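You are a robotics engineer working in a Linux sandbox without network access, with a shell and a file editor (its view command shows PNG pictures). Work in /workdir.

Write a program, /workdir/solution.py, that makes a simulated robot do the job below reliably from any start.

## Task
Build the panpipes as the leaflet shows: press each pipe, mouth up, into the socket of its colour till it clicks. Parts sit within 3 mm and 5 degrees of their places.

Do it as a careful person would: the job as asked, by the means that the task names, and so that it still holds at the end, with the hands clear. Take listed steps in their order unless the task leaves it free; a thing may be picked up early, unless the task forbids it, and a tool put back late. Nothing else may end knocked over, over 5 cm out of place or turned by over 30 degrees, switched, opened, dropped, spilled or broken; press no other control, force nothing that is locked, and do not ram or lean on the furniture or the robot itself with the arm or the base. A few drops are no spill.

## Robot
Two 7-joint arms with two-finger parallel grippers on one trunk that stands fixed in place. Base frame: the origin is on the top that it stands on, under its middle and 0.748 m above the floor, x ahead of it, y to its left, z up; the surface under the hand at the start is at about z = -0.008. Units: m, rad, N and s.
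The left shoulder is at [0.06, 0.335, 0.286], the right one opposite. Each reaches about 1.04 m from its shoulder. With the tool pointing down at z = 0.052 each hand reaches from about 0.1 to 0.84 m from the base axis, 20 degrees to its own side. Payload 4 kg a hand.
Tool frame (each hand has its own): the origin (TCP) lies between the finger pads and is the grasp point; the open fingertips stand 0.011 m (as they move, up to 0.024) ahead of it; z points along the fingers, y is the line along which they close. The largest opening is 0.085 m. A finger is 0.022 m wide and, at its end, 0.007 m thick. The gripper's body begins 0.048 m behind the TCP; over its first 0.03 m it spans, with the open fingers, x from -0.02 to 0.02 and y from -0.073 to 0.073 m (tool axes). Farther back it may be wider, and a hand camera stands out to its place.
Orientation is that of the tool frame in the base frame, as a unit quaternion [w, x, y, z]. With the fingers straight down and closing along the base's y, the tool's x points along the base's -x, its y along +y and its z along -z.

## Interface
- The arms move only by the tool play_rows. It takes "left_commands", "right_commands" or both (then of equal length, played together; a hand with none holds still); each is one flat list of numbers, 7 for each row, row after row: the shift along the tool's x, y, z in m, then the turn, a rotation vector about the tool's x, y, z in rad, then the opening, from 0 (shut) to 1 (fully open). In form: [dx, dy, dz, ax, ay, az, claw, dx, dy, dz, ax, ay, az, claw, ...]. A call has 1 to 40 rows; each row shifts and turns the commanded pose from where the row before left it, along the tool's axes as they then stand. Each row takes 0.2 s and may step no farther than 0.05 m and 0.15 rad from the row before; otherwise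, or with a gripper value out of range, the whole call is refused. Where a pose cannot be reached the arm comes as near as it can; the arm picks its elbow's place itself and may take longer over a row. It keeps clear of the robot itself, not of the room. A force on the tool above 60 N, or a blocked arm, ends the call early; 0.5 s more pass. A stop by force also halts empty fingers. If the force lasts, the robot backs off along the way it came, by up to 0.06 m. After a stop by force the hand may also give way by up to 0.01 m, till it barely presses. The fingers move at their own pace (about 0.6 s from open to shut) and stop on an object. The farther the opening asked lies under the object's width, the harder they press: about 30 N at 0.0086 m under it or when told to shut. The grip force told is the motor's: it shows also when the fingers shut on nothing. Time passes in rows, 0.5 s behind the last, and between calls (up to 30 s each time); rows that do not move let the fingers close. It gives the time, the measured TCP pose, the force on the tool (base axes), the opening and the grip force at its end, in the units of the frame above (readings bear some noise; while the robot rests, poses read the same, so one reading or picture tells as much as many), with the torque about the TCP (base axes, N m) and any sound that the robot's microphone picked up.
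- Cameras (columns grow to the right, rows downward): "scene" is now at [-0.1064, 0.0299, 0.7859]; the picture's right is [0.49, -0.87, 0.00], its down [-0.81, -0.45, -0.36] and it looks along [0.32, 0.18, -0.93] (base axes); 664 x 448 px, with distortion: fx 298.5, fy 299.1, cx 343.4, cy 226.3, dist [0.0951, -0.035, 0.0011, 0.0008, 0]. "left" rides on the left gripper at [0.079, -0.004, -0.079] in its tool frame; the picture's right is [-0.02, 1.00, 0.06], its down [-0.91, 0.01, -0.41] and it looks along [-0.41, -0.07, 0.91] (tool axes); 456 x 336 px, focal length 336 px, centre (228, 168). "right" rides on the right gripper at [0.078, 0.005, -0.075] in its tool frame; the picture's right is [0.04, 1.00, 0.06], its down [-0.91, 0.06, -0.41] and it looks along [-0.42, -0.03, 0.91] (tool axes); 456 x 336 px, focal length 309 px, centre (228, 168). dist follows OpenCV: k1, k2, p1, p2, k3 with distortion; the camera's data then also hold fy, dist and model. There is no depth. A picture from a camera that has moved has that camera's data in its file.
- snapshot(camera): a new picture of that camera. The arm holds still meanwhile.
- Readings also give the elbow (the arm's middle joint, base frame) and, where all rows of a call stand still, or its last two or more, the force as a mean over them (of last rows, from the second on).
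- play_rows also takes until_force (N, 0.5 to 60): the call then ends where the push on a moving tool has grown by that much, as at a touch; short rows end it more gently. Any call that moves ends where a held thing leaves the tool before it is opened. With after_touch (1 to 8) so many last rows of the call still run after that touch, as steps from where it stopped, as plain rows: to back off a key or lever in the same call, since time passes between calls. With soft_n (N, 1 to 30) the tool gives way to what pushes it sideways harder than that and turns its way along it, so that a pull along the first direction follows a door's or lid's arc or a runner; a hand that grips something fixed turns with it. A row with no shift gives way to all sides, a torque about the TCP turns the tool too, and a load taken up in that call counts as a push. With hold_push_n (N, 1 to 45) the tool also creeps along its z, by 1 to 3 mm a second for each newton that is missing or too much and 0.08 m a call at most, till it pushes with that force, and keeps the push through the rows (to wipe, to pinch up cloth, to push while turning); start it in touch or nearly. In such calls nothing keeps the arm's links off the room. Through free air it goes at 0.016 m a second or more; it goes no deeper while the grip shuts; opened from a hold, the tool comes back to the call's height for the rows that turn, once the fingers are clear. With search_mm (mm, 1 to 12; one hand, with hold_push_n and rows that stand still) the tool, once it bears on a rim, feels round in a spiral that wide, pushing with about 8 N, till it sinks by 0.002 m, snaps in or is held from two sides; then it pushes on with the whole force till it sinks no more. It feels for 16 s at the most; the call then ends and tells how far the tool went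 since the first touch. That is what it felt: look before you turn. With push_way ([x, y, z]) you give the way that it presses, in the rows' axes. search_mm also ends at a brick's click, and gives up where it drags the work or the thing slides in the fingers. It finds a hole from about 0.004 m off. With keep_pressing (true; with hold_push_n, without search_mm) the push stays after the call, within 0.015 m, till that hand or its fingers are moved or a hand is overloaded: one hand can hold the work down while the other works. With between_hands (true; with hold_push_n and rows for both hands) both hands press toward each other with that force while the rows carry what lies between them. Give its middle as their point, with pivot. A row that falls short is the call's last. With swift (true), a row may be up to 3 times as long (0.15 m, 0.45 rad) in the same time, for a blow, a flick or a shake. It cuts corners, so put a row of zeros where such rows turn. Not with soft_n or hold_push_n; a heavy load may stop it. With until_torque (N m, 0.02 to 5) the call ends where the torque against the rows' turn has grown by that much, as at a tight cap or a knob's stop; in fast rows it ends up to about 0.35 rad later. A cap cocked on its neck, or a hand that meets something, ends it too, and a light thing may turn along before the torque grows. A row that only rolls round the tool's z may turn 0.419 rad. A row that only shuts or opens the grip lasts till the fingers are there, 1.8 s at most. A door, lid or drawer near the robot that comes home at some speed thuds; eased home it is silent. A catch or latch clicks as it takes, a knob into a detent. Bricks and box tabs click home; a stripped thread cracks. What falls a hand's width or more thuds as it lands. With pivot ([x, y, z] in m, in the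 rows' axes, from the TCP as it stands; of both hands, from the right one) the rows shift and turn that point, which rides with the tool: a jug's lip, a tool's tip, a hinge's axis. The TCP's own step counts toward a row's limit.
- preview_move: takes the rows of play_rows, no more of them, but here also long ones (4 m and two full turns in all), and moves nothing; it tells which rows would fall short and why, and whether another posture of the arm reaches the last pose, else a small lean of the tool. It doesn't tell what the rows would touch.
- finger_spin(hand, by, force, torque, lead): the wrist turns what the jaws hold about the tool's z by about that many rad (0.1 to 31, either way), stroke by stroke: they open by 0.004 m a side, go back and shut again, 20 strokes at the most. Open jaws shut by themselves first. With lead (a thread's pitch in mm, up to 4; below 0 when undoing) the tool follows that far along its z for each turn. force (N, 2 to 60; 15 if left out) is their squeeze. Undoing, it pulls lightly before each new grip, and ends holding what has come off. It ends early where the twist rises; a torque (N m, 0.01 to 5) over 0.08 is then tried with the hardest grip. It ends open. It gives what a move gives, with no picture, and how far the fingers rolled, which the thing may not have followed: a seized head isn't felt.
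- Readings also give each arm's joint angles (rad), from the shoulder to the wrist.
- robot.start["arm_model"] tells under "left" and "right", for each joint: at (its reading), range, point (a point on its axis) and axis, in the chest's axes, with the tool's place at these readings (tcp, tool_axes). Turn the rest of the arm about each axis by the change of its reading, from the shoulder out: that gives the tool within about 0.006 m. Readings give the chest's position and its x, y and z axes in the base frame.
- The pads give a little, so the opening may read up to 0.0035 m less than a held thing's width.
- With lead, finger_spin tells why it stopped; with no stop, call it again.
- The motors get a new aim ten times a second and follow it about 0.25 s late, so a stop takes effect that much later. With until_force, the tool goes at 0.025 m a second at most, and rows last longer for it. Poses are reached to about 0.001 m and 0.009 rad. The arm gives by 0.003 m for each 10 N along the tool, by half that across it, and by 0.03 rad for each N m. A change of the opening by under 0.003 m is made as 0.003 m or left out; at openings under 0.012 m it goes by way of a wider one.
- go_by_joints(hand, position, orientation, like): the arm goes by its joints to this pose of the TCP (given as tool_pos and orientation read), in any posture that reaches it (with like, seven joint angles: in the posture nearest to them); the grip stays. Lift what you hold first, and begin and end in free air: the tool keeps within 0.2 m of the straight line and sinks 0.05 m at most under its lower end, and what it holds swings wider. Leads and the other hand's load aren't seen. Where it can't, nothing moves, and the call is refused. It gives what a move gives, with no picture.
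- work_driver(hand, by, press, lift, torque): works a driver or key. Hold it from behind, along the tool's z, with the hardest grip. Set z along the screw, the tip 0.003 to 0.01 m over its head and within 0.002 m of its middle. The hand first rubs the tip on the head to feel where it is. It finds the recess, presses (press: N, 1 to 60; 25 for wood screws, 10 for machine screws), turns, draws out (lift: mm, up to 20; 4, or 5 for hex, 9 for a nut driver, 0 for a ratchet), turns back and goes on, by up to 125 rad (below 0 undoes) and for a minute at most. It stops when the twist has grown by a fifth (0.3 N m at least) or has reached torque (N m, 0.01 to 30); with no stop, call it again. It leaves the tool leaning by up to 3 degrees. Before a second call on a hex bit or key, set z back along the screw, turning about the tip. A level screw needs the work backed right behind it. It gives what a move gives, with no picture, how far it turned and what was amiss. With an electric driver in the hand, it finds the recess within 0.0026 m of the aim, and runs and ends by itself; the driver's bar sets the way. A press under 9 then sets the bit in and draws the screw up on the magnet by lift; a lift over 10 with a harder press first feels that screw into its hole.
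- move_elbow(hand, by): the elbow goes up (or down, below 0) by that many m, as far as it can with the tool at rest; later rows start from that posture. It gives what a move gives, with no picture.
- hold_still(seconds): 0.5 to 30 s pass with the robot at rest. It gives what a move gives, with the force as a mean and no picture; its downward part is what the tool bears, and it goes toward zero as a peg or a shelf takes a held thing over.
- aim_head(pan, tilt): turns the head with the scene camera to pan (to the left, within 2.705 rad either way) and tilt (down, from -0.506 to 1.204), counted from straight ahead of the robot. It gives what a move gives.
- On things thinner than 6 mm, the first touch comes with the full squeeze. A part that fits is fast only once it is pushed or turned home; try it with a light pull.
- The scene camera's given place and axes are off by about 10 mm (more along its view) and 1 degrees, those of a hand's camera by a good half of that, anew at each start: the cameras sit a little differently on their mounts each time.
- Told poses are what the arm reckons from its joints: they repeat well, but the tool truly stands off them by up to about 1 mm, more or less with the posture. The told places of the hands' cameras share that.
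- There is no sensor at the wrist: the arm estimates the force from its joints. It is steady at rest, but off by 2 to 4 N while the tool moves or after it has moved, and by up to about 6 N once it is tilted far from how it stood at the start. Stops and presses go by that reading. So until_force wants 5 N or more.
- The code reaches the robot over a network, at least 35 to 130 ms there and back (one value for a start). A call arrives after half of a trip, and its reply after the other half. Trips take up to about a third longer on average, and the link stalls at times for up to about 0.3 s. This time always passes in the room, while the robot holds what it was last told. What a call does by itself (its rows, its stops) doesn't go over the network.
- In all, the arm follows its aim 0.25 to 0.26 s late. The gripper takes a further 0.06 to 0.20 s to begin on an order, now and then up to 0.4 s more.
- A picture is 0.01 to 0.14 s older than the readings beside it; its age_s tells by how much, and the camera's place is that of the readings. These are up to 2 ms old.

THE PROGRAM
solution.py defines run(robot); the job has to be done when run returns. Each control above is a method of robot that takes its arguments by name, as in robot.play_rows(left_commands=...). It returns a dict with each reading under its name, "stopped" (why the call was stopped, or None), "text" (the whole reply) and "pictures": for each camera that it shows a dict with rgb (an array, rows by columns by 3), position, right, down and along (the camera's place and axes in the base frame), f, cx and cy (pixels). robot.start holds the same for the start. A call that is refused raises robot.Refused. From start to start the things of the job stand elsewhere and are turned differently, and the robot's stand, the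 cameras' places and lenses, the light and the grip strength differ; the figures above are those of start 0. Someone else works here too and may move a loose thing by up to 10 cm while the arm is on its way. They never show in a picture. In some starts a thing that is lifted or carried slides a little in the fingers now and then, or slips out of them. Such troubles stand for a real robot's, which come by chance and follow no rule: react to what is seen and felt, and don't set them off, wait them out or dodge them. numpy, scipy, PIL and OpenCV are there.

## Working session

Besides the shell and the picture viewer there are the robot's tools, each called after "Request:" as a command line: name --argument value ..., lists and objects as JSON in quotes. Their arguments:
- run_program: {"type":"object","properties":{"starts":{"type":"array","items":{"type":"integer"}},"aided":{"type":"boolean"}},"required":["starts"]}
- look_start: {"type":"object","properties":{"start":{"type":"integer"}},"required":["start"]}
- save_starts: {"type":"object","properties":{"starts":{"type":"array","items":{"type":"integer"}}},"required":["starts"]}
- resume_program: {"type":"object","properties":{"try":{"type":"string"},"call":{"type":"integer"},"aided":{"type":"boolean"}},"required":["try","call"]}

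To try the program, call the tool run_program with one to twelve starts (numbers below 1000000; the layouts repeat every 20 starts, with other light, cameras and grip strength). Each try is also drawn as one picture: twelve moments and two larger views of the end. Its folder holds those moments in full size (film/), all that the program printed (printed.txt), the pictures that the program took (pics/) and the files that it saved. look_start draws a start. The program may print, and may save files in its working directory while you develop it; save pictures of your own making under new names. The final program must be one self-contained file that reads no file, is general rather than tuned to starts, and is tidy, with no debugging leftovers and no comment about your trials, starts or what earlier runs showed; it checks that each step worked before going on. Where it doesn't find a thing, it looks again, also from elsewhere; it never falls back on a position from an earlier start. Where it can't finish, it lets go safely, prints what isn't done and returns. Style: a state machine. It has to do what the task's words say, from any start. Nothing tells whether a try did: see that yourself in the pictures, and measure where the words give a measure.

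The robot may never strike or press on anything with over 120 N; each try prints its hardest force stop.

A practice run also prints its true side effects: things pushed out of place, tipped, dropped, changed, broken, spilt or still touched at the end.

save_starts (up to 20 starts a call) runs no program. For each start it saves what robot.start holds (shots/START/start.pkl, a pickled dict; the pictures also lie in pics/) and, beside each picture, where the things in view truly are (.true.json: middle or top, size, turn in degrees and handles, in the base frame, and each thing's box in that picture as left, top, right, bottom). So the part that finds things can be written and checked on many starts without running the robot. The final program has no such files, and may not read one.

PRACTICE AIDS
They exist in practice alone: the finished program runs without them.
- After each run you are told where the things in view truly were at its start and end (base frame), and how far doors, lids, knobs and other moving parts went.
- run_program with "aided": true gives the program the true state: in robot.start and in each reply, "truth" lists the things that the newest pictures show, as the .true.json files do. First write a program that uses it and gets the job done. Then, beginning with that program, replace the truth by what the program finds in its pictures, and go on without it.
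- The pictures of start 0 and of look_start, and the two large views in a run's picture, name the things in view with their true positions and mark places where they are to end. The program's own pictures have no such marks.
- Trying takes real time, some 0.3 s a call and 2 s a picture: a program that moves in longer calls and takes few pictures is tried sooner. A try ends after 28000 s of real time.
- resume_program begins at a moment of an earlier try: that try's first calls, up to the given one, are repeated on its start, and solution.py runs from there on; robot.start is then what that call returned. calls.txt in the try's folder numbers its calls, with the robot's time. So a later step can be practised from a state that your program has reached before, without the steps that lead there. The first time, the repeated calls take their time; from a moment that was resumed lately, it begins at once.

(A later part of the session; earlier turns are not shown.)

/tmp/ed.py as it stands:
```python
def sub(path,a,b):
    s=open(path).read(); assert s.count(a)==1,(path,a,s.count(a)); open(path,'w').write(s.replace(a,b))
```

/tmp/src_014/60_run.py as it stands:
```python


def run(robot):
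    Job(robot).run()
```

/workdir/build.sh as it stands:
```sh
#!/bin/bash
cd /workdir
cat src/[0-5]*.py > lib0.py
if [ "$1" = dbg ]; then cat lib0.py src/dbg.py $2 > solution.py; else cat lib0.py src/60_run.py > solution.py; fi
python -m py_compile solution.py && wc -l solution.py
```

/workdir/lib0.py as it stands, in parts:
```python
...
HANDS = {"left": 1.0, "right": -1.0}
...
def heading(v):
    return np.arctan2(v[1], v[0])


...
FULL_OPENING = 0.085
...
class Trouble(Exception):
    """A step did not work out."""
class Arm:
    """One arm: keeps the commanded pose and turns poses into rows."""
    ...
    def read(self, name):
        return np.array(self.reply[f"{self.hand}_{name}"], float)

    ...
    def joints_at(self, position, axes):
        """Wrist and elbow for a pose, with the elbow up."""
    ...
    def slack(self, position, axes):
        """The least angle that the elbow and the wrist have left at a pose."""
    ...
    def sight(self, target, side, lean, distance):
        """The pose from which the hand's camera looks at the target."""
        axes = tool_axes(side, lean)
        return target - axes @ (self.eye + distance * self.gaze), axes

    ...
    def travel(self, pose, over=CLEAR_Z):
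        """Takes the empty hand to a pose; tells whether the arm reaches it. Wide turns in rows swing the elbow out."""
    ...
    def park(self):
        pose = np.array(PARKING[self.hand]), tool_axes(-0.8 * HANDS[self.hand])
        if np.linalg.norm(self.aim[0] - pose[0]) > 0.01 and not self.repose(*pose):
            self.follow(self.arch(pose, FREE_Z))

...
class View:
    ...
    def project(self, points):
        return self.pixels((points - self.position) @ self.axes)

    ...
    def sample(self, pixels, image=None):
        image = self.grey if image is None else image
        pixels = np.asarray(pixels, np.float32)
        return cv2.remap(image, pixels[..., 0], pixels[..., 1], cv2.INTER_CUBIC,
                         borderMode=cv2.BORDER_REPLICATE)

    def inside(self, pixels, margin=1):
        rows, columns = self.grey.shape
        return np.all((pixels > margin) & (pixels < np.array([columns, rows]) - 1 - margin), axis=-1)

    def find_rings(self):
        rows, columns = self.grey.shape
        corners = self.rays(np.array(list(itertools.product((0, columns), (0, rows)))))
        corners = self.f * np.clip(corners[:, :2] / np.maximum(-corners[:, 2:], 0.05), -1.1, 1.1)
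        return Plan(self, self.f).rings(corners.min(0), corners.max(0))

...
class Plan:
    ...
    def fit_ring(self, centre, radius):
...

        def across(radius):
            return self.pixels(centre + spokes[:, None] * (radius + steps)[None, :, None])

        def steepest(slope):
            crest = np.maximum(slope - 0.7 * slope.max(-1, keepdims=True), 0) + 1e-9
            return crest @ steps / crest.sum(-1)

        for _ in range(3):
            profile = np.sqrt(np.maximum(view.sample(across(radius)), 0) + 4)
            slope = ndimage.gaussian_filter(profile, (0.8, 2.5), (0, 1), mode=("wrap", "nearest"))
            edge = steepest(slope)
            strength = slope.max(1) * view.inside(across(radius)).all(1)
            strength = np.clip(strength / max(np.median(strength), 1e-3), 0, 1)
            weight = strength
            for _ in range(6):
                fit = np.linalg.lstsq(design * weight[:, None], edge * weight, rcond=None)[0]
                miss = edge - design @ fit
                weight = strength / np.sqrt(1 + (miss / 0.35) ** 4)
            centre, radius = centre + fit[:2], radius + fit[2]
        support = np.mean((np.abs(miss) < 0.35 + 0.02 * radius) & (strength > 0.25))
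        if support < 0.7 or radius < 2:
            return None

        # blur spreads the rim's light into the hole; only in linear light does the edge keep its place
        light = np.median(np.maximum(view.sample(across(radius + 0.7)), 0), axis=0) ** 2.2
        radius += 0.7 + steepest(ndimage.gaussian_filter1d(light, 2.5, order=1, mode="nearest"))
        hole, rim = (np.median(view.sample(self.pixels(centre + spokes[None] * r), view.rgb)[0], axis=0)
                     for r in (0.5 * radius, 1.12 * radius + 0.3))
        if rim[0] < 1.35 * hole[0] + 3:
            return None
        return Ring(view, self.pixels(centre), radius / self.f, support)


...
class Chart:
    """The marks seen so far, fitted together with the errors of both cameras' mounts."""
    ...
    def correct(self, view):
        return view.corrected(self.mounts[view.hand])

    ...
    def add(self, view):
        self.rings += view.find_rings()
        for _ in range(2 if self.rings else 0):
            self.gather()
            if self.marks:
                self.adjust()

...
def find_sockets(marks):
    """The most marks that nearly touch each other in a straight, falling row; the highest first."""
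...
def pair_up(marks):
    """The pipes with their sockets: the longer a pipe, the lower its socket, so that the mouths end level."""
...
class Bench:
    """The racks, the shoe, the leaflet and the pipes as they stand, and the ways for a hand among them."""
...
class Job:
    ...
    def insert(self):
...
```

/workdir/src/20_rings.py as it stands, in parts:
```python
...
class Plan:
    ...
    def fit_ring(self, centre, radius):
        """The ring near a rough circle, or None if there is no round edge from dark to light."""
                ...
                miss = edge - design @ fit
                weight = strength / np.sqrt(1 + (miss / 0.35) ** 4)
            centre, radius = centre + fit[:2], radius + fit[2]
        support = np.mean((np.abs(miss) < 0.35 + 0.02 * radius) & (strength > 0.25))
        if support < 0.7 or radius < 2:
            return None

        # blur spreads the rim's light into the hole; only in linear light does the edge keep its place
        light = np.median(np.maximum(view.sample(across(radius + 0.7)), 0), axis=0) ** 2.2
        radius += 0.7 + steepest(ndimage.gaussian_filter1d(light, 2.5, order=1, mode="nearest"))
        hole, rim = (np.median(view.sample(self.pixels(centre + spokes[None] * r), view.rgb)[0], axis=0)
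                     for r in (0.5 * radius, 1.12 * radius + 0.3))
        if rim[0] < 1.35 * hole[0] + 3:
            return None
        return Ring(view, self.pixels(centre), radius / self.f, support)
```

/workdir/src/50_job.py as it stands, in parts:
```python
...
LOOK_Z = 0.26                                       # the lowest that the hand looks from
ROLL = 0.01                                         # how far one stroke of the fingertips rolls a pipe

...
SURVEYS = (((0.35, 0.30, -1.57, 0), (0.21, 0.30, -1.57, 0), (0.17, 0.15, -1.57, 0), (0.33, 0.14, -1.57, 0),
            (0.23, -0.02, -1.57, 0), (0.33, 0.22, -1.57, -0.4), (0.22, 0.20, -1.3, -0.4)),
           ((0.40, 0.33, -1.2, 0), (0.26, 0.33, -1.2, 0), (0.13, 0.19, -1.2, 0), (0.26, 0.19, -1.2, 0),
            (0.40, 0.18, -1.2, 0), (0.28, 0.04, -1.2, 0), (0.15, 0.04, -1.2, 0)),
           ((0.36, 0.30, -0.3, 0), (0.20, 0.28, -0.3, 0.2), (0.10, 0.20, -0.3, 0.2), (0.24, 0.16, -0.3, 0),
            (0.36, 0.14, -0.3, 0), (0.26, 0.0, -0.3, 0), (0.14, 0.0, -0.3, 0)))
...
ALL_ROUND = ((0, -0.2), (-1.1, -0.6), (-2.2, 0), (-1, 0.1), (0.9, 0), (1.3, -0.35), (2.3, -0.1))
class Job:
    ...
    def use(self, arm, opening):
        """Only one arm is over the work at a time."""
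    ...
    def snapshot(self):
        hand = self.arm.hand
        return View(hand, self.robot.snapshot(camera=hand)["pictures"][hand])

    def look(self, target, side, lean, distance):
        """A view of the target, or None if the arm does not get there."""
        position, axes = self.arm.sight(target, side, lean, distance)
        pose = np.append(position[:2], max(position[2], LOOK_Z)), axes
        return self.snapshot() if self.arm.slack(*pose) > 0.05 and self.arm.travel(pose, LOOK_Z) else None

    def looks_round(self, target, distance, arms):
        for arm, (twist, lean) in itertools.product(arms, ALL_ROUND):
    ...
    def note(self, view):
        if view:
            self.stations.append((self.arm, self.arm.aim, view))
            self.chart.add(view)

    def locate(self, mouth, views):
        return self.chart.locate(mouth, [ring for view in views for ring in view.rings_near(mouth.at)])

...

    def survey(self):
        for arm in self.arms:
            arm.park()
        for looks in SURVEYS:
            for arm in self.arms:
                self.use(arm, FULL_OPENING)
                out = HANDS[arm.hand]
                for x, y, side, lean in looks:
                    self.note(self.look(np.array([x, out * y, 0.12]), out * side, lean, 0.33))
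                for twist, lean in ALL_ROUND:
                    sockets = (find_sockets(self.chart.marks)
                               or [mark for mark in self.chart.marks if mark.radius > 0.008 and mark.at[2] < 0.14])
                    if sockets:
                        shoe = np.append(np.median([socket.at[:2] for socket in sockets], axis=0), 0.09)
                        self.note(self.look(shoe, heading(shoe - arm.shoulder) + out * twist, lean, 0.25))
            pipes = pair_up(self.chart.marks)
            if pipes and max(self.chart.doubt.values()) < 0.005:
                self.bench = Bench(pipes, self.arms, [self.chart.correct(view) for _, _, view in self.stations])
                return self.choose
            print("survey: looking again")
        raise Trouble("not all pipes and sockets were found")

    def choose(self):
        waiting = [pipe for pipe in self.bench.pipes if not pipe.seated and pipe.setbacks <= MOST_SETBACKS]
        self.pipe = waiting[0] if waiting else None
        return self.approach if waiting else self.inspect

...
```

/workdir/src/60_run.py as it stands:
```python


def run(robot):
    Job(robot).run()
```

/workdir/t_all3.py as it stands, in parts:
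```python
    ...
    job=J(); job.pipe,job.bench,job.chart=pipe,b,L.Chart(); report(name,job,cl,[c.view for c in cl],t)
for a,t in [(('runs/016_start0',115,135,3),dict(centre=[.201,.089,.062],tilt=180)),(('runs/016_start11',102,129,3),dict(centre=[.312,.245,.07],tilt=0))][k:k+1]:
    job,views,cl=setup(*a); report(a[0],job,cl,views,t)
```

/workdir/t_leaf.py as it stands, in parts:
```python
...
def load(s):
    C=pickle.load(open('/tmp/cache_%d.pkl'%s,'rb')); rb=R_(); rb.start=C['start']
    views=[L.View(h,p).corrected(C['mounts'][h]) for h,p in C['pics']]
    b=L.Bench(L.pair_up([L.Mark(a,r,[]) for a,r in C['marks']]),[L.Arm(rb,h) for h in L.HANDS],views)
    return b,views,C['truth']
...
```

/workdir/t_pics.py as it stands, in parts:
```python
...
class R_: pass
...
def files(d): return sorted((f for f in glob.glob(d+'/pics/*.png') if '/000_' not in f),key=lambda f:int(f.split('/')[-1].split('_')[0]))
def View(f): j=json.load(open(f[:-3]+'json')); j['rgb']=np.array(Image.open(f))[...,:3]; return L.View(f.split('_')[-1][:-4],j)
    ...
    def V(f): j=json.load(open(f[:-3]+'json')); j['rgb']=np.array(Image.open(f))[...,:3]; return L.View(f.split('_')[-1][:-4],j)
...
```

View /tmp/m.png

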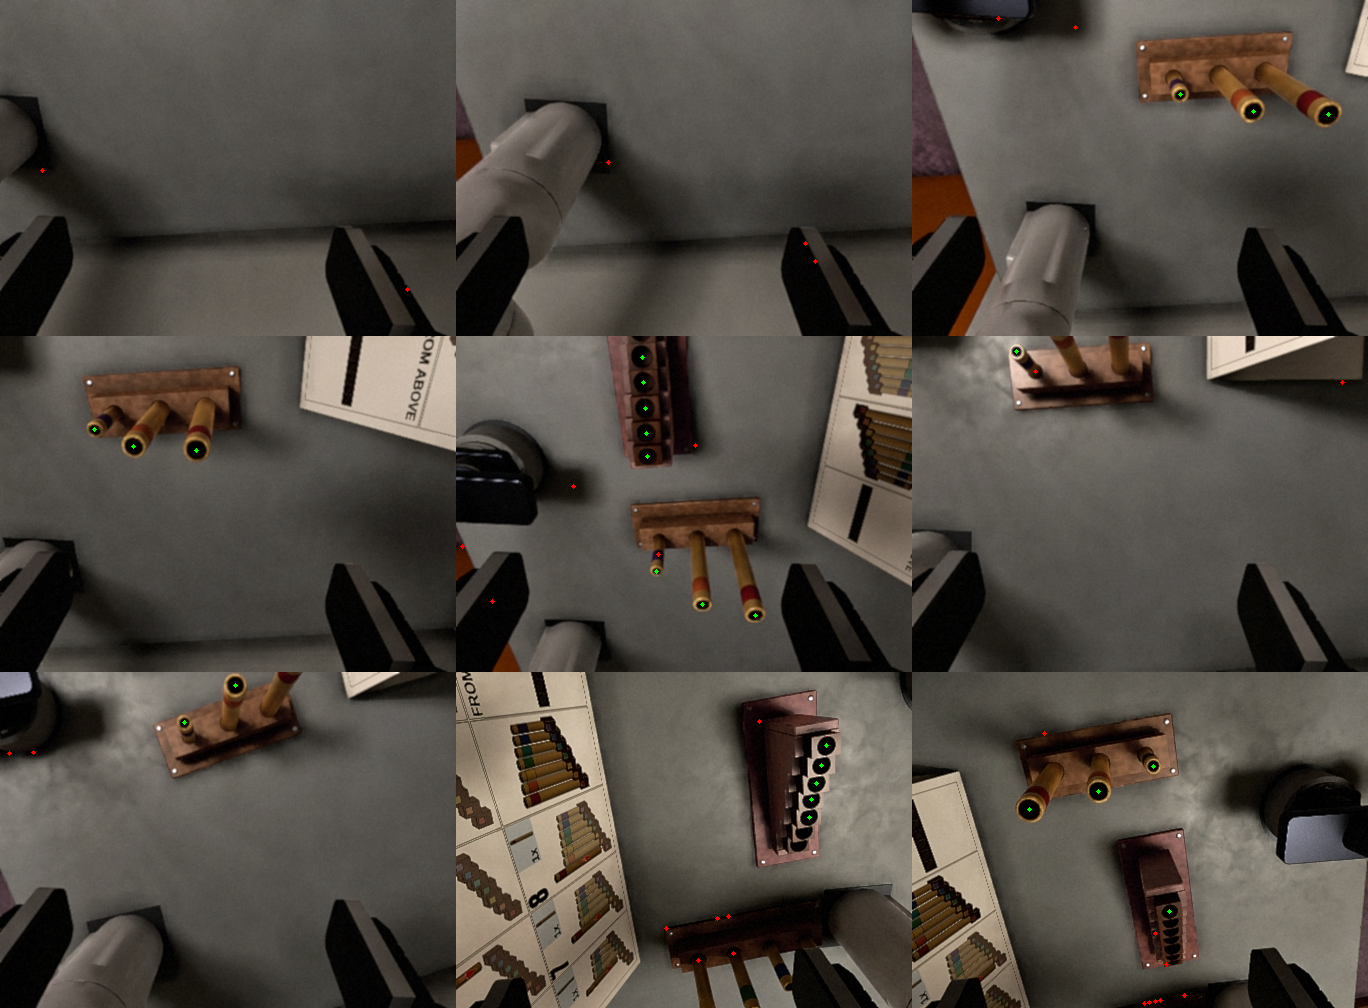

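```bash
cd /workdir && export OMP_NUM_THREADS=1 && cat > /tmp/a.py <<'E'
import sys; sys.path.insert(0,'/workdir')
from t_pics import *
d='runs/022_start213'; fs=files(d); ch=L.Chart(); V=[View(f) for f in fs]
for v in V[:28]: ch.add(v)
at=np.array([0.156,0.334,0.124]); ims=[]
for i,v0 in enumerate(V):
    v=ch.correct(v0); q=v.project(at)
    if not v.inside(q,2): continue
    h=v.position[2]-at[2]; ra=[r for r in v0.find_rings() if np.linalg.norm(r.pixel-q)<6]
    print(i,v.hand,v.position,q.round(),['%.1fmm s%.2f d%.1f'%(r.spread*h*1e3,r.support,np.linalg.norm(r.pixel-q)) for r in ra])
    ims.append(cv2.resize(cv2.getRectSubPix(np.clip(v.rgb*1.0,0,255).astype(np.uint8),(48,48),tuple(map(float,q.round()+.5))),None,fx=4,fy=4,interpolation=cv2.INTER_NEAREST))
while len(ims)%7: ims.append(ims[0]*0)
a=np.vstack([np.hstack(ims[i:i+7]) for i in range(0,len(ims),7)]); b=np.hstack([V[i].rgb for i in (0,1,2)])[:,:a.shape[1]]
cv2.imwrite('/tmp/m.png',np.vstack([a,b]).astype(np.uint8)[...,::-1])
E
python /tmp/a.py
```

```text
0 left [0.366 0.175 0.427] [416. 187.] []
1 left [0.226 0.178 0.426] [277. 197.] ['7.9mm s0.75 d1.1']
2 left [0.186 0.025 0.427] [239. 323.] ['7.8mm s0.79 d0.7']
3 left [0.348 0.016 0.427] [378. 314.] []
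5 left [0.347 0.225 0.45 ] [412. 273.] ['6.9mm s0.88 d0.6']
6 left [0.234 0.21  0.45 ] [261. 326.] ['6.4mm s0.71 d0.5']
28 left [0.461 0.221 0.426] [437. 233.] ['7.1mm s0.71 d1.0']
29 left [0.32  0.22  0.427] [318. 201.] ['7.7mm s0.75 d0.7']
30 left [0.19  0.081 0.426] [151. 287.] ['7.9mm s0.79 d1.2']
31 left [0.321 0.08  0.427] [267. 310.] ['8.1mm s0.79 d0.8']
57 left [0.379 0.242 0.396] [182. 223.] ['7.0mm s0.88 d0.7']
58 left [0.28  0.161 0.396] [ 51. 172.] []
59 left [0.364 0.139 0.427] [ 88. 299.] []
```

View /tmp/m.png

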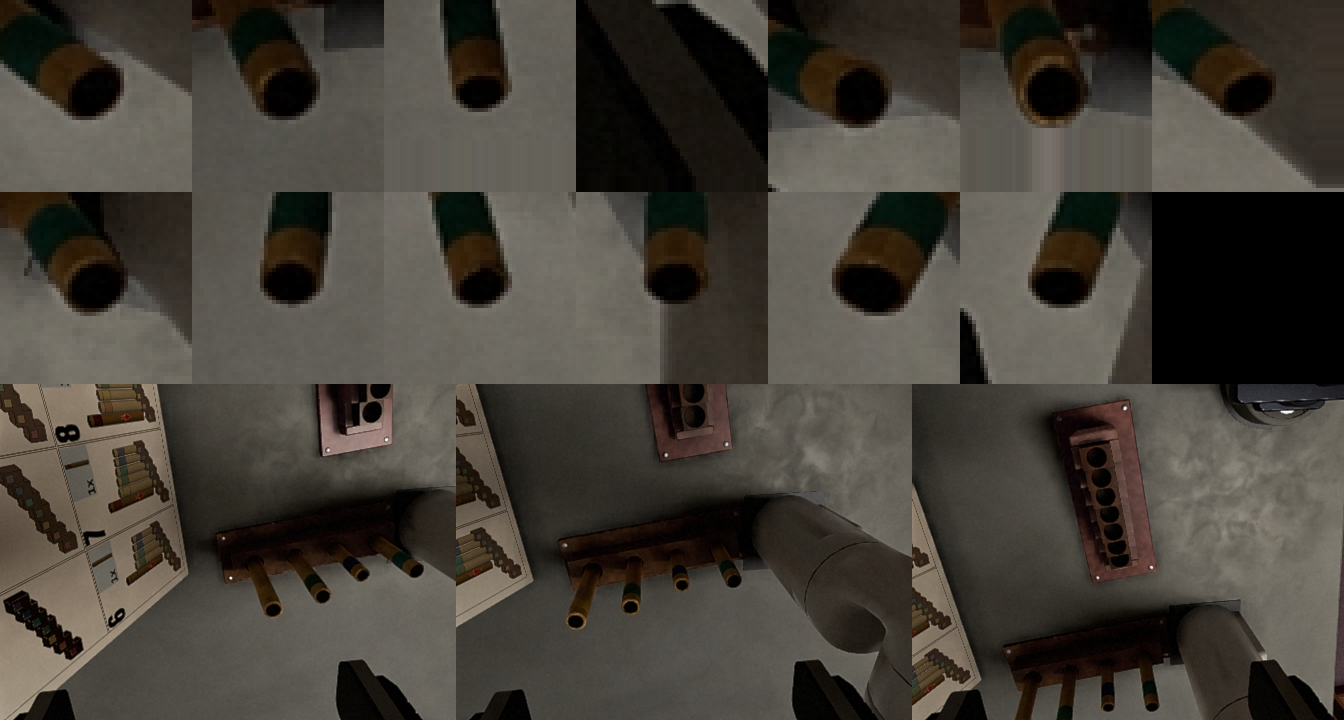

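```bash
cd /workdir && export OMP_NUM_THREADS=1 && grep -n "fit_ring" src/*.py && cat > /tmp/c.py <<'E'
import sys,types; sys.path.insert(0,'/workdir')
import t_pics; from t_pics import *
src=open('lib0.py').read()
def variant(cap,pct):
    s=src.replace("        for _ in range(3):\n            profile = np.sqrt(np.maximum(view.sample(across(radius)), 0) + 4)","        lo,hi=np.percentile(view.sample(across(radius)),[5,75]); cap=lo+%s*(hi-lo)\n        for _ in range(3):\n            profile = np.sqrt(np.clip(view.sample(across(radius)), 0, cap) + 4)"%cap)
    s=s.replace("light = np.median(np.maximum(view.sample(across(radius + 0.7)), 0), axis=0)","light = np.percentile(np.maximum(view.sample(across(radius + 0.7)), 0), %s, axis=0)"%pct)
    m=types.ModuleType('m'); exec(s,m.__dict__); return m
for d,idx in (('runs/022_start213',(0,1,2,5,6,28,29,30,31,57,58,59)),('runs/015_start13',(0,1,2,5,6,28,29,30,31))):
    t_pics.L=L; fs=files(d); ch=L.Chart()
    for f in fs[:28]: ch.add(View(f))
    print(d,[m.at for m in ch.marks if m.at[1]>0.3])
    for at in ([0.156,0.334,0.124],[0.205,0.34,0.112]):
      at=np.array(at); print(at)
      for cap,pct in ((99,50),(0.5,25),(0.35,25),(0.25,25),(0.25,15),(0.15,25)):
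        t_pics.L=variant(cap,pct); o=[]
        for i in idx:
            v0=View(fs[i]); v=ch.correct(v0); q=v.project(at); h=v.position[2]-at[2]
            o.append(' '.join('%.1f/%.2f'%(r.spread*h*1e3,r.support) for r in v0.find_rings() if np.linalg.norm(r.pixel-q)<6) or '   -    ')
        print(cap,pct,*o,sep=' | ')
E
python /tmp/c.py
```

```text
src/20_rings.py:85:        rings = sorted(filter(None, [self.fit_ring(plan[i, j], radii[which[i, j]]) for i, j in peaks]),
src/20_rings.py:90:    def fit_ring(self, centre, radius):
runs/022_start213 [array([0.304, 0.352, 0.142]), array([0.254, 0.346, 0.136]), array([0.205, 0.34 , 0.112])]
[0.156 0.334 0.124]
99 | 50 |    -     | 7.9/0.75 | 7.8/0.79 | 6.9/0.88 | 6.4/0.71 | 7.1/0.71 | 7.7/0.75 | 7.9/0.79 | 8.1/0.79 | 7.0/0.88 |    -     |    -    
0.5 | 25 | 7.2/0.83 | 7.1/0.98 | 6.7/0.81 | 6.8/1.00 | 6.7/0.92 | 7.2/0.75 | 7.3/0.94 | 7.1/0.90 | 6.9/0.77 | 6.8/0.96 | 7.3/0.85 |    -    
0.35 | 25 | 7.3/0.90 | 7.1/0.98 | 6.7/0.75 | 6.8/0.96 | 6.6/0.94 | 7.2/0.71 | 7.4/1.00 | 7.1/0.88 | 6.9/0.77 | 6.8/0.96 | 7.3/0.88 |    -    
0.25 | 25 | 7.3/0.81 | 7.1/0.94 |    -     | 6.9/0.90 | 6.7/0.94 | 7.2/0.71 | 7.4/1.00 | 7.0/0.83 | 6.9/0.77 | 6.8/0.88 | 7.3/0.88 | 7.1/0.79
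0.25 | 15 | 7.3/0.81 | 7.0/0.94 |    -     | 7.0/0.90 | 7.6/0.94 | 7.2/0.71 | 7.3/1.00 | 6.9/0.83 | 6.8/0.77 | 6.7/0.88 | 7.3/0.88 | 7.3/0.79
0.15 | 25 | 7.3/0.81 | 7.2/0.83 | 6.8/0.71 |    -     | 6.7/0.85 | 7.2/0.73 | 7.4/0.92 | 7.1/0.79 | 6.9/0.75 | 6.8/0.71 | 7.2/0.85 |    -    
[0.205 0.34  0.112]
99 | 50 | 7.6/0.81 | 5.9/0.98 | 6.6/1.00 |    -     | 5.8/1.00 | 6.3/1.00 | 5.8/1.00 | 7.3/0.73 | 7.6/0.77 | 5.9/1.00 | 7.7/0.88 | 7.6/0.85
0.5 | 25 | 6.8/0.85 | 6.0/0.98 | 5.9/0.85 |    -     | 5.7/1.00 | 6.1/1.00 | 5.8/1.00 |    -     |    -     | 5.8/0.98 | 6.1/0.88 | 6.1/0.83
0.35 | 25 | 6.7/0.85 | 6.0/0.96 | 5.8/0.81 |    -     | 5.8/1.00 | 6.1/1.00 | 5.8/1.00 |    -     |    -     | 5.8/0.92 | 6.1/0.88 | 6.1/0.81
0.25 | 25 | 6.7/0.85 | 6.0/0.96 | 5.9/0.79 |    -     | 5.8/1.00 | 6.1/1.00 | 5.8/1.00 |    -     |    -     | 5.8/0.94 | 6.1/0.88 | 6.1/0.81
0.25 | 15 | 6.5/0.85 | 6.1/0.96 | 5.9/0.79 |    -     | 5.8/1.00 | 6.1/1.00 | 5.8/1.00 |    -     |    -     | 5.8/0.94 | 6.1/0.88 | 6.1/0.81
0.15 | 25 | 6.5/0.83 | 6.0/0.92 | 5.9/0.75 |    -     | 5.8/1.00 | 6.1/0.90 | 5.8/1.00 |    -     |    -     | 5.9/0.83 | 6.1/0.92 | 6.1/0.79
runs/015_start13 [array([0.303, 0.352, 0.145]), array([0.253, 0.346, 0.138]), array([0.205, 0.34 , 0.115])]
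[0.156 0.334 0.124]
99 | 50 |    -     | 7.9/0.79 |    -     |    -     | 7.3/0.92 | 7.0/0.83 | 7.0/0.77 | 7.8/0.75 | 8.1/0.77
0.5 | 25 | 7.4/0.81 | 7.3/0.90 | 7.3/0.77 |    -     | 6.7/0.92 | 7.2/0.96 | 7.6/1.00 | 7.3/0.96 | 7.3/1.00
0.35 | 25 | 7.3/0.83 | 7.3/0.92 | 7.3/0.73 |    -     | 6.7/0.92 | 7.1/1.00 | 7.7/1.00 | 7.3/0.96 | 7.3/1.00
0.25 | 25 | 7.4/0.79 | 7.3/0.98 | 7.4/0.71 |    -     | 6.7/0.92 | 7.1/1.00 | 7.7/1.00 | 7.4/0.96 | 7.3/1.00
0.25 | 15 | 7.4/0.79 | 7.4/0.98 | 7.1/0.71 |    -     | 7.0/0.92 | 7.6/1.00 | 7.5/1.00 | 7.6/0.96 | 7.3/1.00
0.15 | 25 | 7.4/0.79 | 7.3/0.96 |    -     |    -     | 6.8/0.79 | 7.1/0.94 | 7.7/1.00 | 7.3/0.85 | 7.4/0.98
[0.205 0.34  0.112]
99 | 50 | 7.9/0.79 | 5.8/1.00 | 6.9/1.00 | 5.6/0.85 | 5.9/1.00 | 5.9/0.92 | 5.8/1.00 | 6.9/0.94 | 7.7/0.73
0.5 | 25 | 6.2/0.92 | 5.7/1.00 | 6.5/1.00 | 5.6/0.98 | 6.1/1.00 | 6.0/1.00 | 5.8/1.00 | 6.9/1.00 | 6.5/0.96
0.35 | 25 | 6.2/0.92 | 5.7/0.96 | 6.5/1.00 | 5.6/0.88 | 6.0/1.00 | 6.0/1.00 | 5.8/1.00 | 6.9/1.00 | 6.5/0.94
0.25 | 25 | 6.2/0.88 | 5.8/0.94 | 6.5/1.00 | 5.7/0.83 | 6.0/1.00 | 6.0/1.00 | 5.8/1.00 | 6.9/1.00 | 6.6/0.81
0.25 | 15 | 6.2/0.88 | 5.7/0.94 | 6.6/1.00 | 5.2/0.83 | 6.0/1.00 | 6.1/1.00 | 5.8/1.00 | 6.7/1.00 | 6.5/0.81
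0.15 | 25 | 6.2/0.85 | 5.7/0.85 | 6.5/0.96 |    -     | 6.1/1.00 | 6.0/1.00 | 5.8/0.96 | 6.9/0.98 |    -    
```

```bash
cd /workdir && export OMP_NUM_THREADS=1 && python - <<'E'
from ed import sub
f='src/20_rings.py'
sub(f,'''        rings = sorted(filter(None, [self.fit_ring(plan[i, j], radii[which[i, j]]) for i, j in peaks]),
                       key=lambda ring: -ring.support)
''','''        fits = [self.fit_ring(plan[i, j], radii[which[i, j]], shaded) for shaded in (False, True) for i, j in peaks]
        rings = sorted(filter(None, fits), key=lambda ring: -min(ring.support, 0.95))
''')
sub(f,'''    def fit_ring(self, centre, radius):
        """The ring near a rough circle, or None if there is no round edge from dark to light."""''','''    def fit_ring(self, centre, radius, shaded):
        """The ring near a rough circle, or None if there is no round edge from dark to light.
        For a rim in the shade, the brighter ground behind it is dimmed."""''')
sub(f,'''        for _ in range(3):
            profile = np.sqrt(np.maximum(view.sample(across(radius)), 0) + 4)''','''        brightest = np.percentile(view.sample(across(radius)), [5, 75]) @ [0.55, 0.45] if shaded else 255
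        for _ in range(3):
            profile = np.sqrt(np.clip(view.sample(across(radius)), 0, max(brightest, 1)) + 4)''')
sub(f,'light = np.median(np.maximum(view.sample(across(radius + 0.7)), 0), axis=0) ** 2.2','light = np.percentile(np.maximum(view.sample(across(radius + 0.7)), 0), 30, axis=0) ** 2.2')
f='src/50_job.py'
sub(f,'''        pose = np.append(position[:2], max(position[2], LOOK_Z)), axes
        return self.snapshot() if self.arm.slack(*pose) > 0.05 and self.arm.travel(pose, LOOK_Z) else None
''','''        pose = np.append(position[:2], max(position[2], LOOK_Z)), axes
        easy = self.arm.slack(*pose) > 0.05 and abs(self.arm.joints_at(*pose)[1][1]) < ELBOW_ROOM
        return self.snapshot() if easy and self.arm.travel(pose, LOOK_Z) else None
''')
sub(f,'''ROLL = 0.01 ''','''ELBOW_ROOM = 0.45                                   # how far to the side an elbow may go for a look
ROLL = 0.01 ''')
s=open(f).read(); i=s.index('    def survey(self):'); j=s.index('    def choose(self):')
s=s[:i]+'''    def survey(self):
        for arm in self.arms:
            arm.park()
        for again, looks in enumerate(SURVEYS):
            for arm in self.arms:
                self.use(arm, FULL_OPENING)
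                out = HANDS[arm.hand]
                for x, y, side, lean in looks:
                    self.note(self.look(np.array([x, out * y, 0.12]), out * side, lean, 0.33))
                self.note_shoe()
                if again:
                    self.note_rack(out * looks[0][2])
            pipes = pair_up(self.chart.marks)
            if pipes and max(self.chart.doubt.values()) < 0.005:
                self.bench = Bench(pipes, self.arms, [self.chart.correct(view) for _, _, view in self.stations])
                return self.choose
            print("survey: looking again")
        raise Trouble("not all pipes and sockets were found")

'''+s[j:]
open(f,'w').write(s)
sub(f,'''    def locate(self, mouth, views):''','''    def note_shoe(self):
        arm, chart = self.arm, self.chart
        for twist, lean in ALL_ROUND:
            sockets = find_sockets(chart.marks) or [mark for mark in chart.marks if mark.radius > 0.0085]
            if sockets:
                shoe = np.append(np.median([socket.at[:2] for socket in sockets], axis=0), 0.09)
                self.note(self.look(shoe, heading(shoe - arm.shoulder) + HANDS[arm.hand] * twist, lean, 0.25))

    def note_rack(self, side):
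        """Looks closely at the mouths found on the arm's side, for the sake of their neighbours."""
        sockets = find_sockets(self.chart.marks)
        for mark in list(self.chart.marks):
            if mark not in sockets and 0 < HANDS[self.arm.hand] * mark.at[1] < 0.42 and 0.08 < mark.at[2] < 0.2:
                self.note(self.look(mark.at, side, 0.0, 0.22))

    def locate(self, mouth, views):''')
E
./build.sh; (python t_surv.py lib0 0 'runs/013_start[59]' 'runs/01[5-7]*' 'runs/022*' > /tmp/o.txt 2>&1 & python t_surv.py lib0 1 'runs/013_start[59]' 'runs/01[5-7]*' 'runs/022*' > /tmp/n.txt 2>&1; wait); paste -d'\n' /tmp/o.txt /tmp/n.txt
python - <<'E'
import pickle,numpy as np,lib0 as L
class R: start=pickle.load(open('shots/213/start.pkl','rb'))
a=L.Arm(R,'right')
for looks in L.SURVEYS: print([round(float(a.joints_at(*a.sight(np.array([x,-y,.12]),-s,l,.33))[1][1]),2) for x,y,s,l in looks])
E
```

```text
1440 solution.py
013_start5   rings 330 marks 14 mouth [7, 6, 6, 5, 6, 6, 5] sock 11 r 5.7 doubt 3.5 err [1.2 1.  1.8 0.5 1.6] dia -0.2
013_start9   rings 313 marks 14 mouth [9, 7, 6, 6, 5, 6, 4] sock 11 r 5.4 doubt 3.4 err [1.  0.9 0.8 0.6 0.6] dia -0.1
015_start1   rings 363 marks 14 mouth [6, 6, 6, 6, 6, 6, 5] sock 14 r 5.2 doubt 3.5 err [0.7 0.5 0.8 0.5 0.6] dia -0.2
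015_start13  rings 362 marks 14 mouth [7, 7, 4, 5, 4, 5, 4] sock 14 r 5.4 doubt 3.5 err [1.6 0.9 1.6 0.4 1.1] dia -0.1
015_start3   rings 280 marks 15 mouth [8, 9, 6, 3, 4, 5, 4] sock 9 r 5.9 doubt 3.5 err [0.5 0.7 0.9 0.5 0.3] dia 0.1
015_start6   rings 405 marks 14 mouth [8, 9, 8, 6, 5, 6, 4] sock 13 r 5.2 doubt 3.6 err [0.8 0.8 1.7 0.7 1. ] dia -0.2
016_start0   rings 327 marks 14 mouth [9, 6, 5, 6, 3, 7, 4] sock 14 r 5.9 doubt 3.4 err [0.5 0.6 0.3 0.5 0.8] dia 0.0
016_start10  rings 277 marks 14 mouth [8, 8, 6, 7, 7, 3, 6] sock 14 r 5.8 doubt 3.4 err [1.1 1.2 1.8 0.6 0.5] dia 0.1
016_start11  rings 319 marks 14 mouth [12, 7, 6, 5, 7, 6, 6] sock 16 r 5.4 doubt 3.5 err [0.7 0.7 0.9 0.7 0.8] dia -0.2
016_start2   rings 347 marks 14 mouth [7, 6, 7, 6, 6, 5, 4] sock 12 r 5.3 doubt 3.5 err [0.8 0.7 1.  0.6 0.8] dia -0.2
016_start26  rings 350 marks 14 mouth [8, 9, 7, 6, 6, 6, 4] sock 15 r 5.8 doubt 3.4 err [0.9 0.6 0.7 0.5 1.3] dia 0.1
016_start8   rings 263 marks 14 mouth [6, 7, 6, 6, 6, 5, 2] sock 15 r 5.4 doubt 3.6 err [0.9 0.8 0.9 0.4 0.8] dia -0.0
017_start140 rings 350 marks 14 mouth [11, 8, 7, 5, 3, 7, 6] sock 11 r 5.7 doubt 3.5 err [0.7 0.7 0.7 0.6 1.6] dia -0.0
017_start141 rings 349 marks 14 mouth [8, 6, 7, 6, 7, 6, 6] sock 14 r 4.6 doubt 3.5 err [0.5 0.8 1.5 0.6 1. ] dia -0.2
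017_start142 rings 293 marks 14 mouth [6, 7, 6, 6, 6, 6, 4] sock 14 r 5.4 doubt 3.5 err [0.9 0.5 0.8 0.4 0.9] dia -0.0
017_start143 rings 315 marks 15 mouth [8, 8, 9, 4, 5, 5, 4] sock 12 r 6.0 doubt 3.6 err [0.3 1.  0.9 0.4 0.7] dia 0.0
017_start144 rings 359 marks 14 mouth [7, 7, 6, 6, 6, 4, 5] sock 12 r 5.7 doubt 3.4 err [0.7 0.5 1.  0.5 1.1] dia 0.0
017_start145 rings 406 marks 14 mouth [8, 7, 7, 5, 6, 6, 5] sock 16 r 5.8 doubt 3.5 err [0.7 0.8 1.  0.5 1.2] dia -0.1
017_start146 rings 353 marks 14 mouth [7, 7, 6, 6, 6, 6, 4] sock 16 r 5.5 doubt 3.5 err [0.7 0.6 1.  0.5 1.1] dia -0.1
017_start147 rings 253 marks 14 mouth [6, 5, 6, 5, 6, 5, 2] sock 11 r 5.7 doubt 3.5 err [0.6 0.5 0.4 0.4 2.2] dia 0.1
022_start141 rings 343 marks 15 mouth [7, 6, 7, 6, 8, 6, 6] sock 13 r 4.6 doubt 3.5 err [0.2 0.7 1.1 0.7 0.7] dia -0.2
022_start205 rings 375 marks 14 mouth [7, 6, 6, 5, 6, 6, 6] sock 12 r 5.8 doubt 3.5 err [0.5 0.5 1.1 0.5 1.3] dia -0.1
022_start213 rings 333 marks 14 mouth [6, 5, 5, 4, 4, 5, 4] sock 11 r 5.3 doubt 3.5 err [0.8 0.5 1.4 0.8 0.9] dia -0.3
022_start230 rings 290 marks 14 mouth [8, 6, 8, 6, 5, 4, 4] sock 13 r 5.6 doubt 3.5 err [1.  1.  0.8 0.7 1.2] dia -0.3
022_start248 rings 403 marks 14 mouth [14, 9, 7, 5, 9, 7, 5] sock 14 r 5.2 doubt 3.5 err [0.9 0.6 0.6 0.6 0.5] dia -0.2
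022_start272 rings 321 marks 14 mouth [5, 6, 5, 6, 6, 4, 6] sock 14 r 6.0 doubt 3.5 err [0.6 0.9 1.  0.8 1.1] dia 0.3
[-0.33, -0.42, -0.36, -0.29, -0.2, -0.33, -0.34]
[-0.32, -0.36, -0.4, -0.33, -0.27, -0.22, -0.26]
[-0.32, -0.32, -0.34, -0.32, -0.27, -0.21, -0.25]
```

```bash
cd /workdir && export OMP_NUM_THREADS=1 && cat > t_degrade.py <<'E'
import sys,glob,json,numpy as np,cv2,lib0 as L,t_pics
from PIL import Image
rng=np.random.default_rng(0)
sig,gain,noise=map(float,sys.argv[1:4])
def V(f):
    j=json.load(open(f[:-3]+'json')); im=(np.array(Image.open(f))[...,:3]/255.)**2.2
    im=(cv2.GaussianBlur(im,(0,0),sig)*gain)**(1/2.2)*255+rng.normal(0,noise,im.shape); j['rgb']=np.clip(im,0,255).round(); return L.View(f.split('_')[-1][:-4],j)
for d in sorted(glob.glob('runs/01[57]*')+glob.glob('runs/022*')+['runs/016_start8','runs/016_start11']):
    ch=L.Chart()
    for f in t_pics.files(d)[:28]: ch.add(V(f))
    P=L.pair_up(ch.marks); print(d[5:].replace('_start','/'),len(ch.marks),len(L.find_sockets(ch.marks)),''.join('%x'%min(15,len(p.mouth.rings)) for p in P) or 'FAIL',end=' | ',flush=True)
print()
E
(python t_degrade.py 0.8 1 1.0 > /tmp/o.txt 2>&1 & python t_degrade.py 0.4 0.4 2.0 > /tmp/n.txt 2>&1; wait); cat /tmp/o.txt /tmp/n.txt
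cat > src/x_again.py <<'E'

def harness(job,tap):
    """Forces all survey rounds."""
    global pair_up
    real=pair_up; n=[0]
    def p(marks):
        n[0]+=1; r=real(marks); print('round',n[0],len(marks),[len(q.mouth.rings) for q in r],len(job.stations)); return r if n[0]>2 else []
    pair_up=p
E
./build.sh dbg src/x_again.py
```

```text
Still running in the background as job /tmp/bash_jobs.1000/140d6f65b55f (pid 7886).
```

Request:
run_program --starts '[213,252,288]' --aided true

```text
start 213: the program ran to its end; ended at 1412 s after 862 calls; force stops 0; side effects: none; picture: runs/023_start213/film.png
truly, at the start (base frame, m): red banded pipe middle [0.304, -0.071, 0.093], turned -83.0 degrees; orange banded pipe middle [0.254, -0.077, 0.085], turned -83.0 degrees; yellow banded pipe middle [0.304, 0.352, 0.077], turned -83.0 degrees; green banded pipe middle [0.255, 0.346, 0.074], turned -83.0 degrees; teal banded pipe middle [0.156, 0.334, 0.067], turned -83.0 degrees; blue banded pipe middle [0.205, 0.34, 0.062], turned -83.0 degrees; purple banded pipe middle [0.205, -0.083, 0.057], turned -83.0 degrees; leaflet middle [0.502, 0.157, 0.14], turned -86.0 degrees; panpipe shoe middle [0.186, 0.126, 0.067], turned -83.0 degrees; trumpet mute middle [0.25, -0.236, 0.074], turned 95.0 degrees
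truly, at the end (base frame, m): red banded pipe middle [0.179, 0.187, 0.107], turned -116.0 degrees; orange banded pipe middle [0.182, 0.164, 0.116], turned -26.0 degrees; yellow banded pipe middle [0.184, 0.142, 0.123], turned -35.0 degrees; green banded pipe middle [0.187, 0.121, 0.127], turned -6.0 degrees; teal banded pipe middle [0.189, 0.101, 0.133], turned 19.0 degrees; blue banded pipe middle [0.192, 0.081, 0.139], turned -46.0 degrees; purple banded pipe middle [0.194, 0.063, 0.144], turned 178.0 degrees; trumpet mute middle [0.25, -0.236, 0.074], turned 95.0 degrees
carry (purple): the pipe slipped out of the fingers
carry (blue): the pipe slipped out of the fingers
All pipes have clicked home.

start 252: the program ran to its end; ended at 513 s after 319 calls; force stops 0; side effects: none; picture: runs/023_start252/film.png
truly, at the start (base frame, m): red banded pipe middle [0.289, 0.189, 0.101], turned -93.0 degrees; orange banded pipe middle [0.159, -0.225, 0.091], turned -93.0 degrees; yellow banded pipe middle [0.213, -0.228, 0.083], turned -93.0 degrees; green banded pipe middle [0.235, 0.192, 0.079], turned -93.0 degrees; teal banded pipe middle [0.126, 0.197, 0.072], turned -93.0 degrees; blue banded pipe middle [0.18, 0.195, 0.066], turned -93.0 degrees; purple banded pipe middle [0.105, -0.222, 0.06], turned -93.0 degrees; leaflet middle [0.477, -0.069, 0.128], turned -100.0 degrees; storage tub middle [0.408, 0.345, 0.097], turned -90.0 degrees; panpipe shoe middle [0.127, -0.013, 0.072], turned -93.0 degrees
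truly, at the end (base frame, m): red banded pipe middle [0.131, 0.054, 0.116], turned -56.0 degrees; orange banded pipe middle [0.13, 0.029, 0.125], turned -58.0 degrees; yellow banded pipe middle [0.128, 0.005, 0.133], turned 33.0 degrees; green banded pipe middle [0.127, -0.018, 0.137], turned -156.0 degrees; teal banded pipe middle [0.126, -0.041, 0.144], turned 33.0 degrees; blue banded pipe middle [0.125, -0.062, 0.15], turned 33.0 degrees; purple banded pipe middle [0.123, -0.083, 0.156], turned -126.0 degrees; storage tub middle [0.408, 0.345, 0.097], turned -90.0 degrees
All pipes have clicked home.

start 288: the program ran to its end; ended at 471 s after 301 calls; force stops 0; side effects: none; picture: runs/023_start288/film.png
truly, at the start (base frame, m): red banded pipe middle [0.407, 0.263, 0.085], turned -95.0 degrees; orange banded pipe middle [0.27, -0.146, 0.076], turned -95.0 degrees; yellow banded pipe middle [0.319, -0.151, 0.069], turned -95.0 degrees; green banded pipe middle [0.359, 0.267, 0.065], turned -95.0 degrees; teal banded pipe middle [0.261, 0.276, 0.059], turned -95.0 degrees; blue banded pipe middle [0.31, 0.272, 0.054], turned -95.0 degrees; purple banded pipe middle [0.222, -0.142, 0.049], turned -95.0 degrees; storage tub middle [0.485, 0.437, 0.092], turned 151.0 degrees; panpipe shoe middle [0.247, 0.067, 0.059], turned -95.0 degrees; leaflet middle [0.572, -0.087, 0.122], turned -87.0 degrees
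truly, at the end (base frame, m): red banded pipe middle [0.252, 0.127, 0.098], turned -61.0 degrees; orange banded pipe middle [0.25, 0.104, 0.107], turned -51.0 degrees; yellow banded pipe middle [0.248, 0.083, 0.114], turned -151.0 degrees; green banded pipe middle [0.246, 0.062, 0.118], turned -171.0 degrees; teal banded pipe middle [0.244, 0.042, 0.124], turned 29.0 degrees; blue banded pipe middle [0.243, 0.022, 0.13], turned -151.0 degrees; purple banded pipe middle [0.241, 0.004, 0.135], turned -131.0 degrees; storage tub middle [0.485, 0.437, 0.092], turned 151.0 degrees
All pipes have clicked home.
```

```bash
cat /tmp/bash_jobs.1000/140d6f65b55f/stdout /tmp/bash_jobs.1000/140d6f65b55f/stderr; cd /workdir; tail -4 solution.py
```

```text
015/1 14 7 6665665 | 015/13 13 7 FAIL | 015/3 14 7 8963454 | 015/6 14 7 8986564 | 016/11 14 7 c765766 | 016/8 14 7 6766652 | 017/140 14 7 b975376 | 017/141 14 7 8676766 | 017/142 14 7 6766664 | 017/143 14 7 8894554 | 017/144 14 7 7766645 | 017/145 14 7 9775665 | 017/146 14 7 7766664 | 017/147 14 7 6565652 | 022/141 14 7 8676766 | 022/205 14 7 7665666 | 022/213 14 7 6544454 | 022/230 14 7 8686544 | 022/248 15 7 e975974 | 022/272 15 7 5656646 | 
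015/1 14 7 6666665 | 015/13 13 7 FAIL | 015/3 16 7 8263454 | 015/6 14 7 8986564 | 016/11 14 7 c664766 | 016/8 14 7 6766652 | 017/140 14 7 b875376 | 017/141 14 7 8676766 | 017/142 14 7 6766664 | 017/143 15 7 8894554 | 017/144 14 7 7766645 | 017/145 15 7 8775665 | 017/146 14 7 7766664 | 017/147 14 7 6565652 | 022/141 14 7 8676766 | 022/205 14 7 7665666 | 022/213 14 7 6554454 | 022/230 14 7 8686544 | 022/248 14 7 e975975 | 022/272 14 7 5656646 | 
1499 solution.py
    real=pair_up; n=[0]
    def p(marks):
        n[0]+=1; r=real(marks); print('round',n[0],len(marks),[len(q.mouth.rings) for q in r],len(job.stations)); return r if n[0]>2 else []
    pair_up=p
```

Request:
run_program --starts '[233,232,268]' --aided true

```text
start 233: the program ran to its end; ended at 905 s after 608 calls; force stops 0; side effects: none; picture: runs/024_start233/film.png
truly, at the start (base frame, m): red banded pipe middle [0.304, -0.071, 0.093], turned -83.0 degrees; orange banded pipe middle [0.254, -0.077, 0.085], turned -83.0 degrees; yellow banded pipe middle [0.304, 0.352, 0.077], turned -83.0 degrees; green banded pipe middle [0.255, 0.346, 0.074], turned -83.0 degrees; teal banded pipe middle [0.156, 0.334, 0.067], turned -83.0 degrees; blue banded pipe middle [0.205, 0.34, 0.062], turned -83.0 degrees; purple banded pipe middle [0.205, -0.083, 0.057], turned -83.0 degrees; leaflet middle [0.502, 0.157, 0.14], turned -86.0 degrees; panpipe shoe middle [0.186, 0.126, 0.067], turned -83.0 degrees; handbell middle [0.529, -0.192, 0.065], turned -164.0 degrees
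truly, at the end (base frame, m): red banded pipe middle [0.179, 0.187, 0.107], turned -116.0 degrees; orange banded pipe middle [0.182, 0.164, 0.116], turned -26.0 degrees; yellow banded pipe middle [0.184, 0.142, 0.123], turned -37.0 degrees; green banded pipe middle [0.187, 0.121, 0.127], turned -6.0 degrees; teal banded pipe middle [0.189, 0.101, 0.133], turned 34.0 degrees; blue banded pipe middle [0.191, 0.082, 0.139], turned -6.0 degrees; purple banded pipe middle [0.194, 0.063, 0.144], turned -126.0 degrees; handbell middle [0.529, -0.192, 0.065], turned -164.0 degrees
round 1 14 [9, 7, 4, 4, 3, 5, 4] 28
survey: looking again
round 2 14 [21, 16, 10, 11, 11, 14, 12] 62
survey: looking again
round 3 14 [35, 26, 16, 19, 17, 23, 19] 97
All pipes have clicked home.
elbows 0.472 -0.3871 calls 608

start 232: the program ran to its end; ended at 906 s after 582 calls; force stops 0; side effects: none; picture: runs/024_start232/film.png
truly, at the start (base frame, m): red banded pipe middle [0.289, 0.189, 0.101], turned -93.0 degrees; orange banded pipe middle [0.159, -0.225, 0.091], turned -93.0 degrees; yellow banded pipe middle [0.213, -0.228, 0.083], turned -93.0 degrees; green banded pipe middle [0.235, 0.192, 0.079], turned -93.0 degrees; teal banded pipe middle [0.126, 0.197, 0.072], turned -93.0 degrees; blue banded pipe middle [0.18, 0.195, 0.066], turned -93.0 degrees; purple banded pipe middle [0.105, -0.222, 0.06], turned -93.0 degrees; leaflet middle [0.477, -0.069, 0.128], turned -100.0 degrees; kitchen roll middle [0.395, 0.355, 0.112], turned 155.0 degrees; panpipe shoe middle [0.127, -0.013, 0.072], turned -93.0 degrees
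truly, at the end (base frame, m): red banded pipe middle [0.13, 0.054, 0.116], turned -56.0 degrees; orange banded pipe middle [0.129, 0.03, 0.125], turned -56.0 degrees; yellow banded pipe middle [0.128, 0.006, 0.133], turned 34.0 degrees; green banded pipe middle [0.127, -0.018, 0.137], turned -156.0 degrees; teal banded pipe middle [0.126, -0.04, 0.144], turned 34.0 degrees; blue banded pipe middle [0.125, -0.062, 0.15], turned 34.0 degrees; purple banded pipe middle [0.124, -0.082, 0.156], turned -126.0 degrees; kitchen roll middle [0.395, 0.355, 0.112], turned 155.0 degrees
round 1 14 [7, 7, 5, 6, 6, 5, 5] 28
survey: looking again
round 2 15 [17, 17, 15, 15, 11, 10, 12] 62
survey: looking again
round 3 15 [25, 28, 26, 25, 19, 15, 18] 96
All pipes have clicked home.
elbows 0.4221 -0.4449 calls 582

start 268: the program ran to its end; ended at 948 s after 655 calls; force stops 0; side effects: none; picture: runs/024_start268/film.png
truly, at the start (base frame, m): red banded pipe middle [0.407, 0.263, 0.085], turned -95.0 degrees; orange banded pipe middle [0.27, -0.146, 0.076], turned -95.0 degrees; yellow banded pipe middle [0.319, -0.151, 0.069], turned -95.0 degrees; green banded pipe middle [0.359, 0.267, 0.065], turned -95.0 degrees; teal banded pipe middle [0.261, 0.276, 0.059], turned -95.0 degrees; blue banded pipe middle [0.31, 0.272, 0.054], turned -95.0 degrees; purple banded pipe middle [0.222, -0.142, 0.049], turned -95.0 degrees; kitchen roll middle [0.436, 0.411, 0.107], turned -36.0 degrees; leaflet middle [0.572, -0.087, 0.122], turned -87.0 degrees; panpipe shoe middle [0.247, 0.067, 0.059], turned -95.0 degrees
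truly, at the end (base frame, m): red banded pipe middle [0.252, 0.127, 0.098], turned -60.0 degrees; orange banded pipe middle [0.25, 0.105, 0.107], turned -51.0 degrees; yellow banded pipe middle [0.248, 0.083, 0.114], turned -151.0 degrees; green banded pipe middle [0.246, 0.062, 0.118], turned -170.0 degrees; teal banded pipe middle [0.244, 0.042, 0.124], turned 28.0 degrees; blue banded pipe middle [0.242, 0.023, 0.13], turned -151.0 degrees; purple banded pipe middle [0.241, 0.004, 0.135], turned -131.0 degrees; kitchen roll middle [0.436, 0.411, 0.107], turned -36.0 degrees
round 1 14 [10, 9, 6, 7, 7, 6, 5] 28
survey: looking again
round 2 14 [21, 21, 14, 16, 17, 14, 12] 63
survey: looking again
round 3 14 [36, 32, 24, 24, 27, 24, 18] 98
All pipes have clicked home.
elbows 0.51 -0.417 calls 655
```

```bash
cd /workdir && ./build.sh && awk 'length>120' solution.py; grep -n -i "truth\|pickle\|open(\|harness\|debug\|test" solution.py; tail -3 solution.py; python - <<'E'
import ast,re
s=open('/workdir/solution.py').read(); t=ast.parse(s)
names={n.name for n in ast.walk(t) if isinstance(n,(ast.FunctionDef,ast.ClassDef))}|{x.id for n in t.body if isinstance(n,ast.Assign) for tg in n.targets for x in ast.walk(tg) if isinstance(x,ast.Name)}
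print('unused:',[n for n in names if len(re.findall(r'\b%s\b'%n,s))<2])
E
md5sum solution.py
```

```text
1440 solution.py
390:        brightest = np.percentile(view.sample(across(radius)), [5, 75]) @ [0.55, 0.45] if shaded else 255
392:            profile = np.sqrt(np.clip(view.sample(across(radius)), 0, max(brightest, 1)) + 4)
634:LONG_TO_SHORT = 1.8             # the longest pipe against the shortest

def run(robot):
    Job(robot).run()
unused: []
ff57d838639947868d180139f227ee21  solution.py
```

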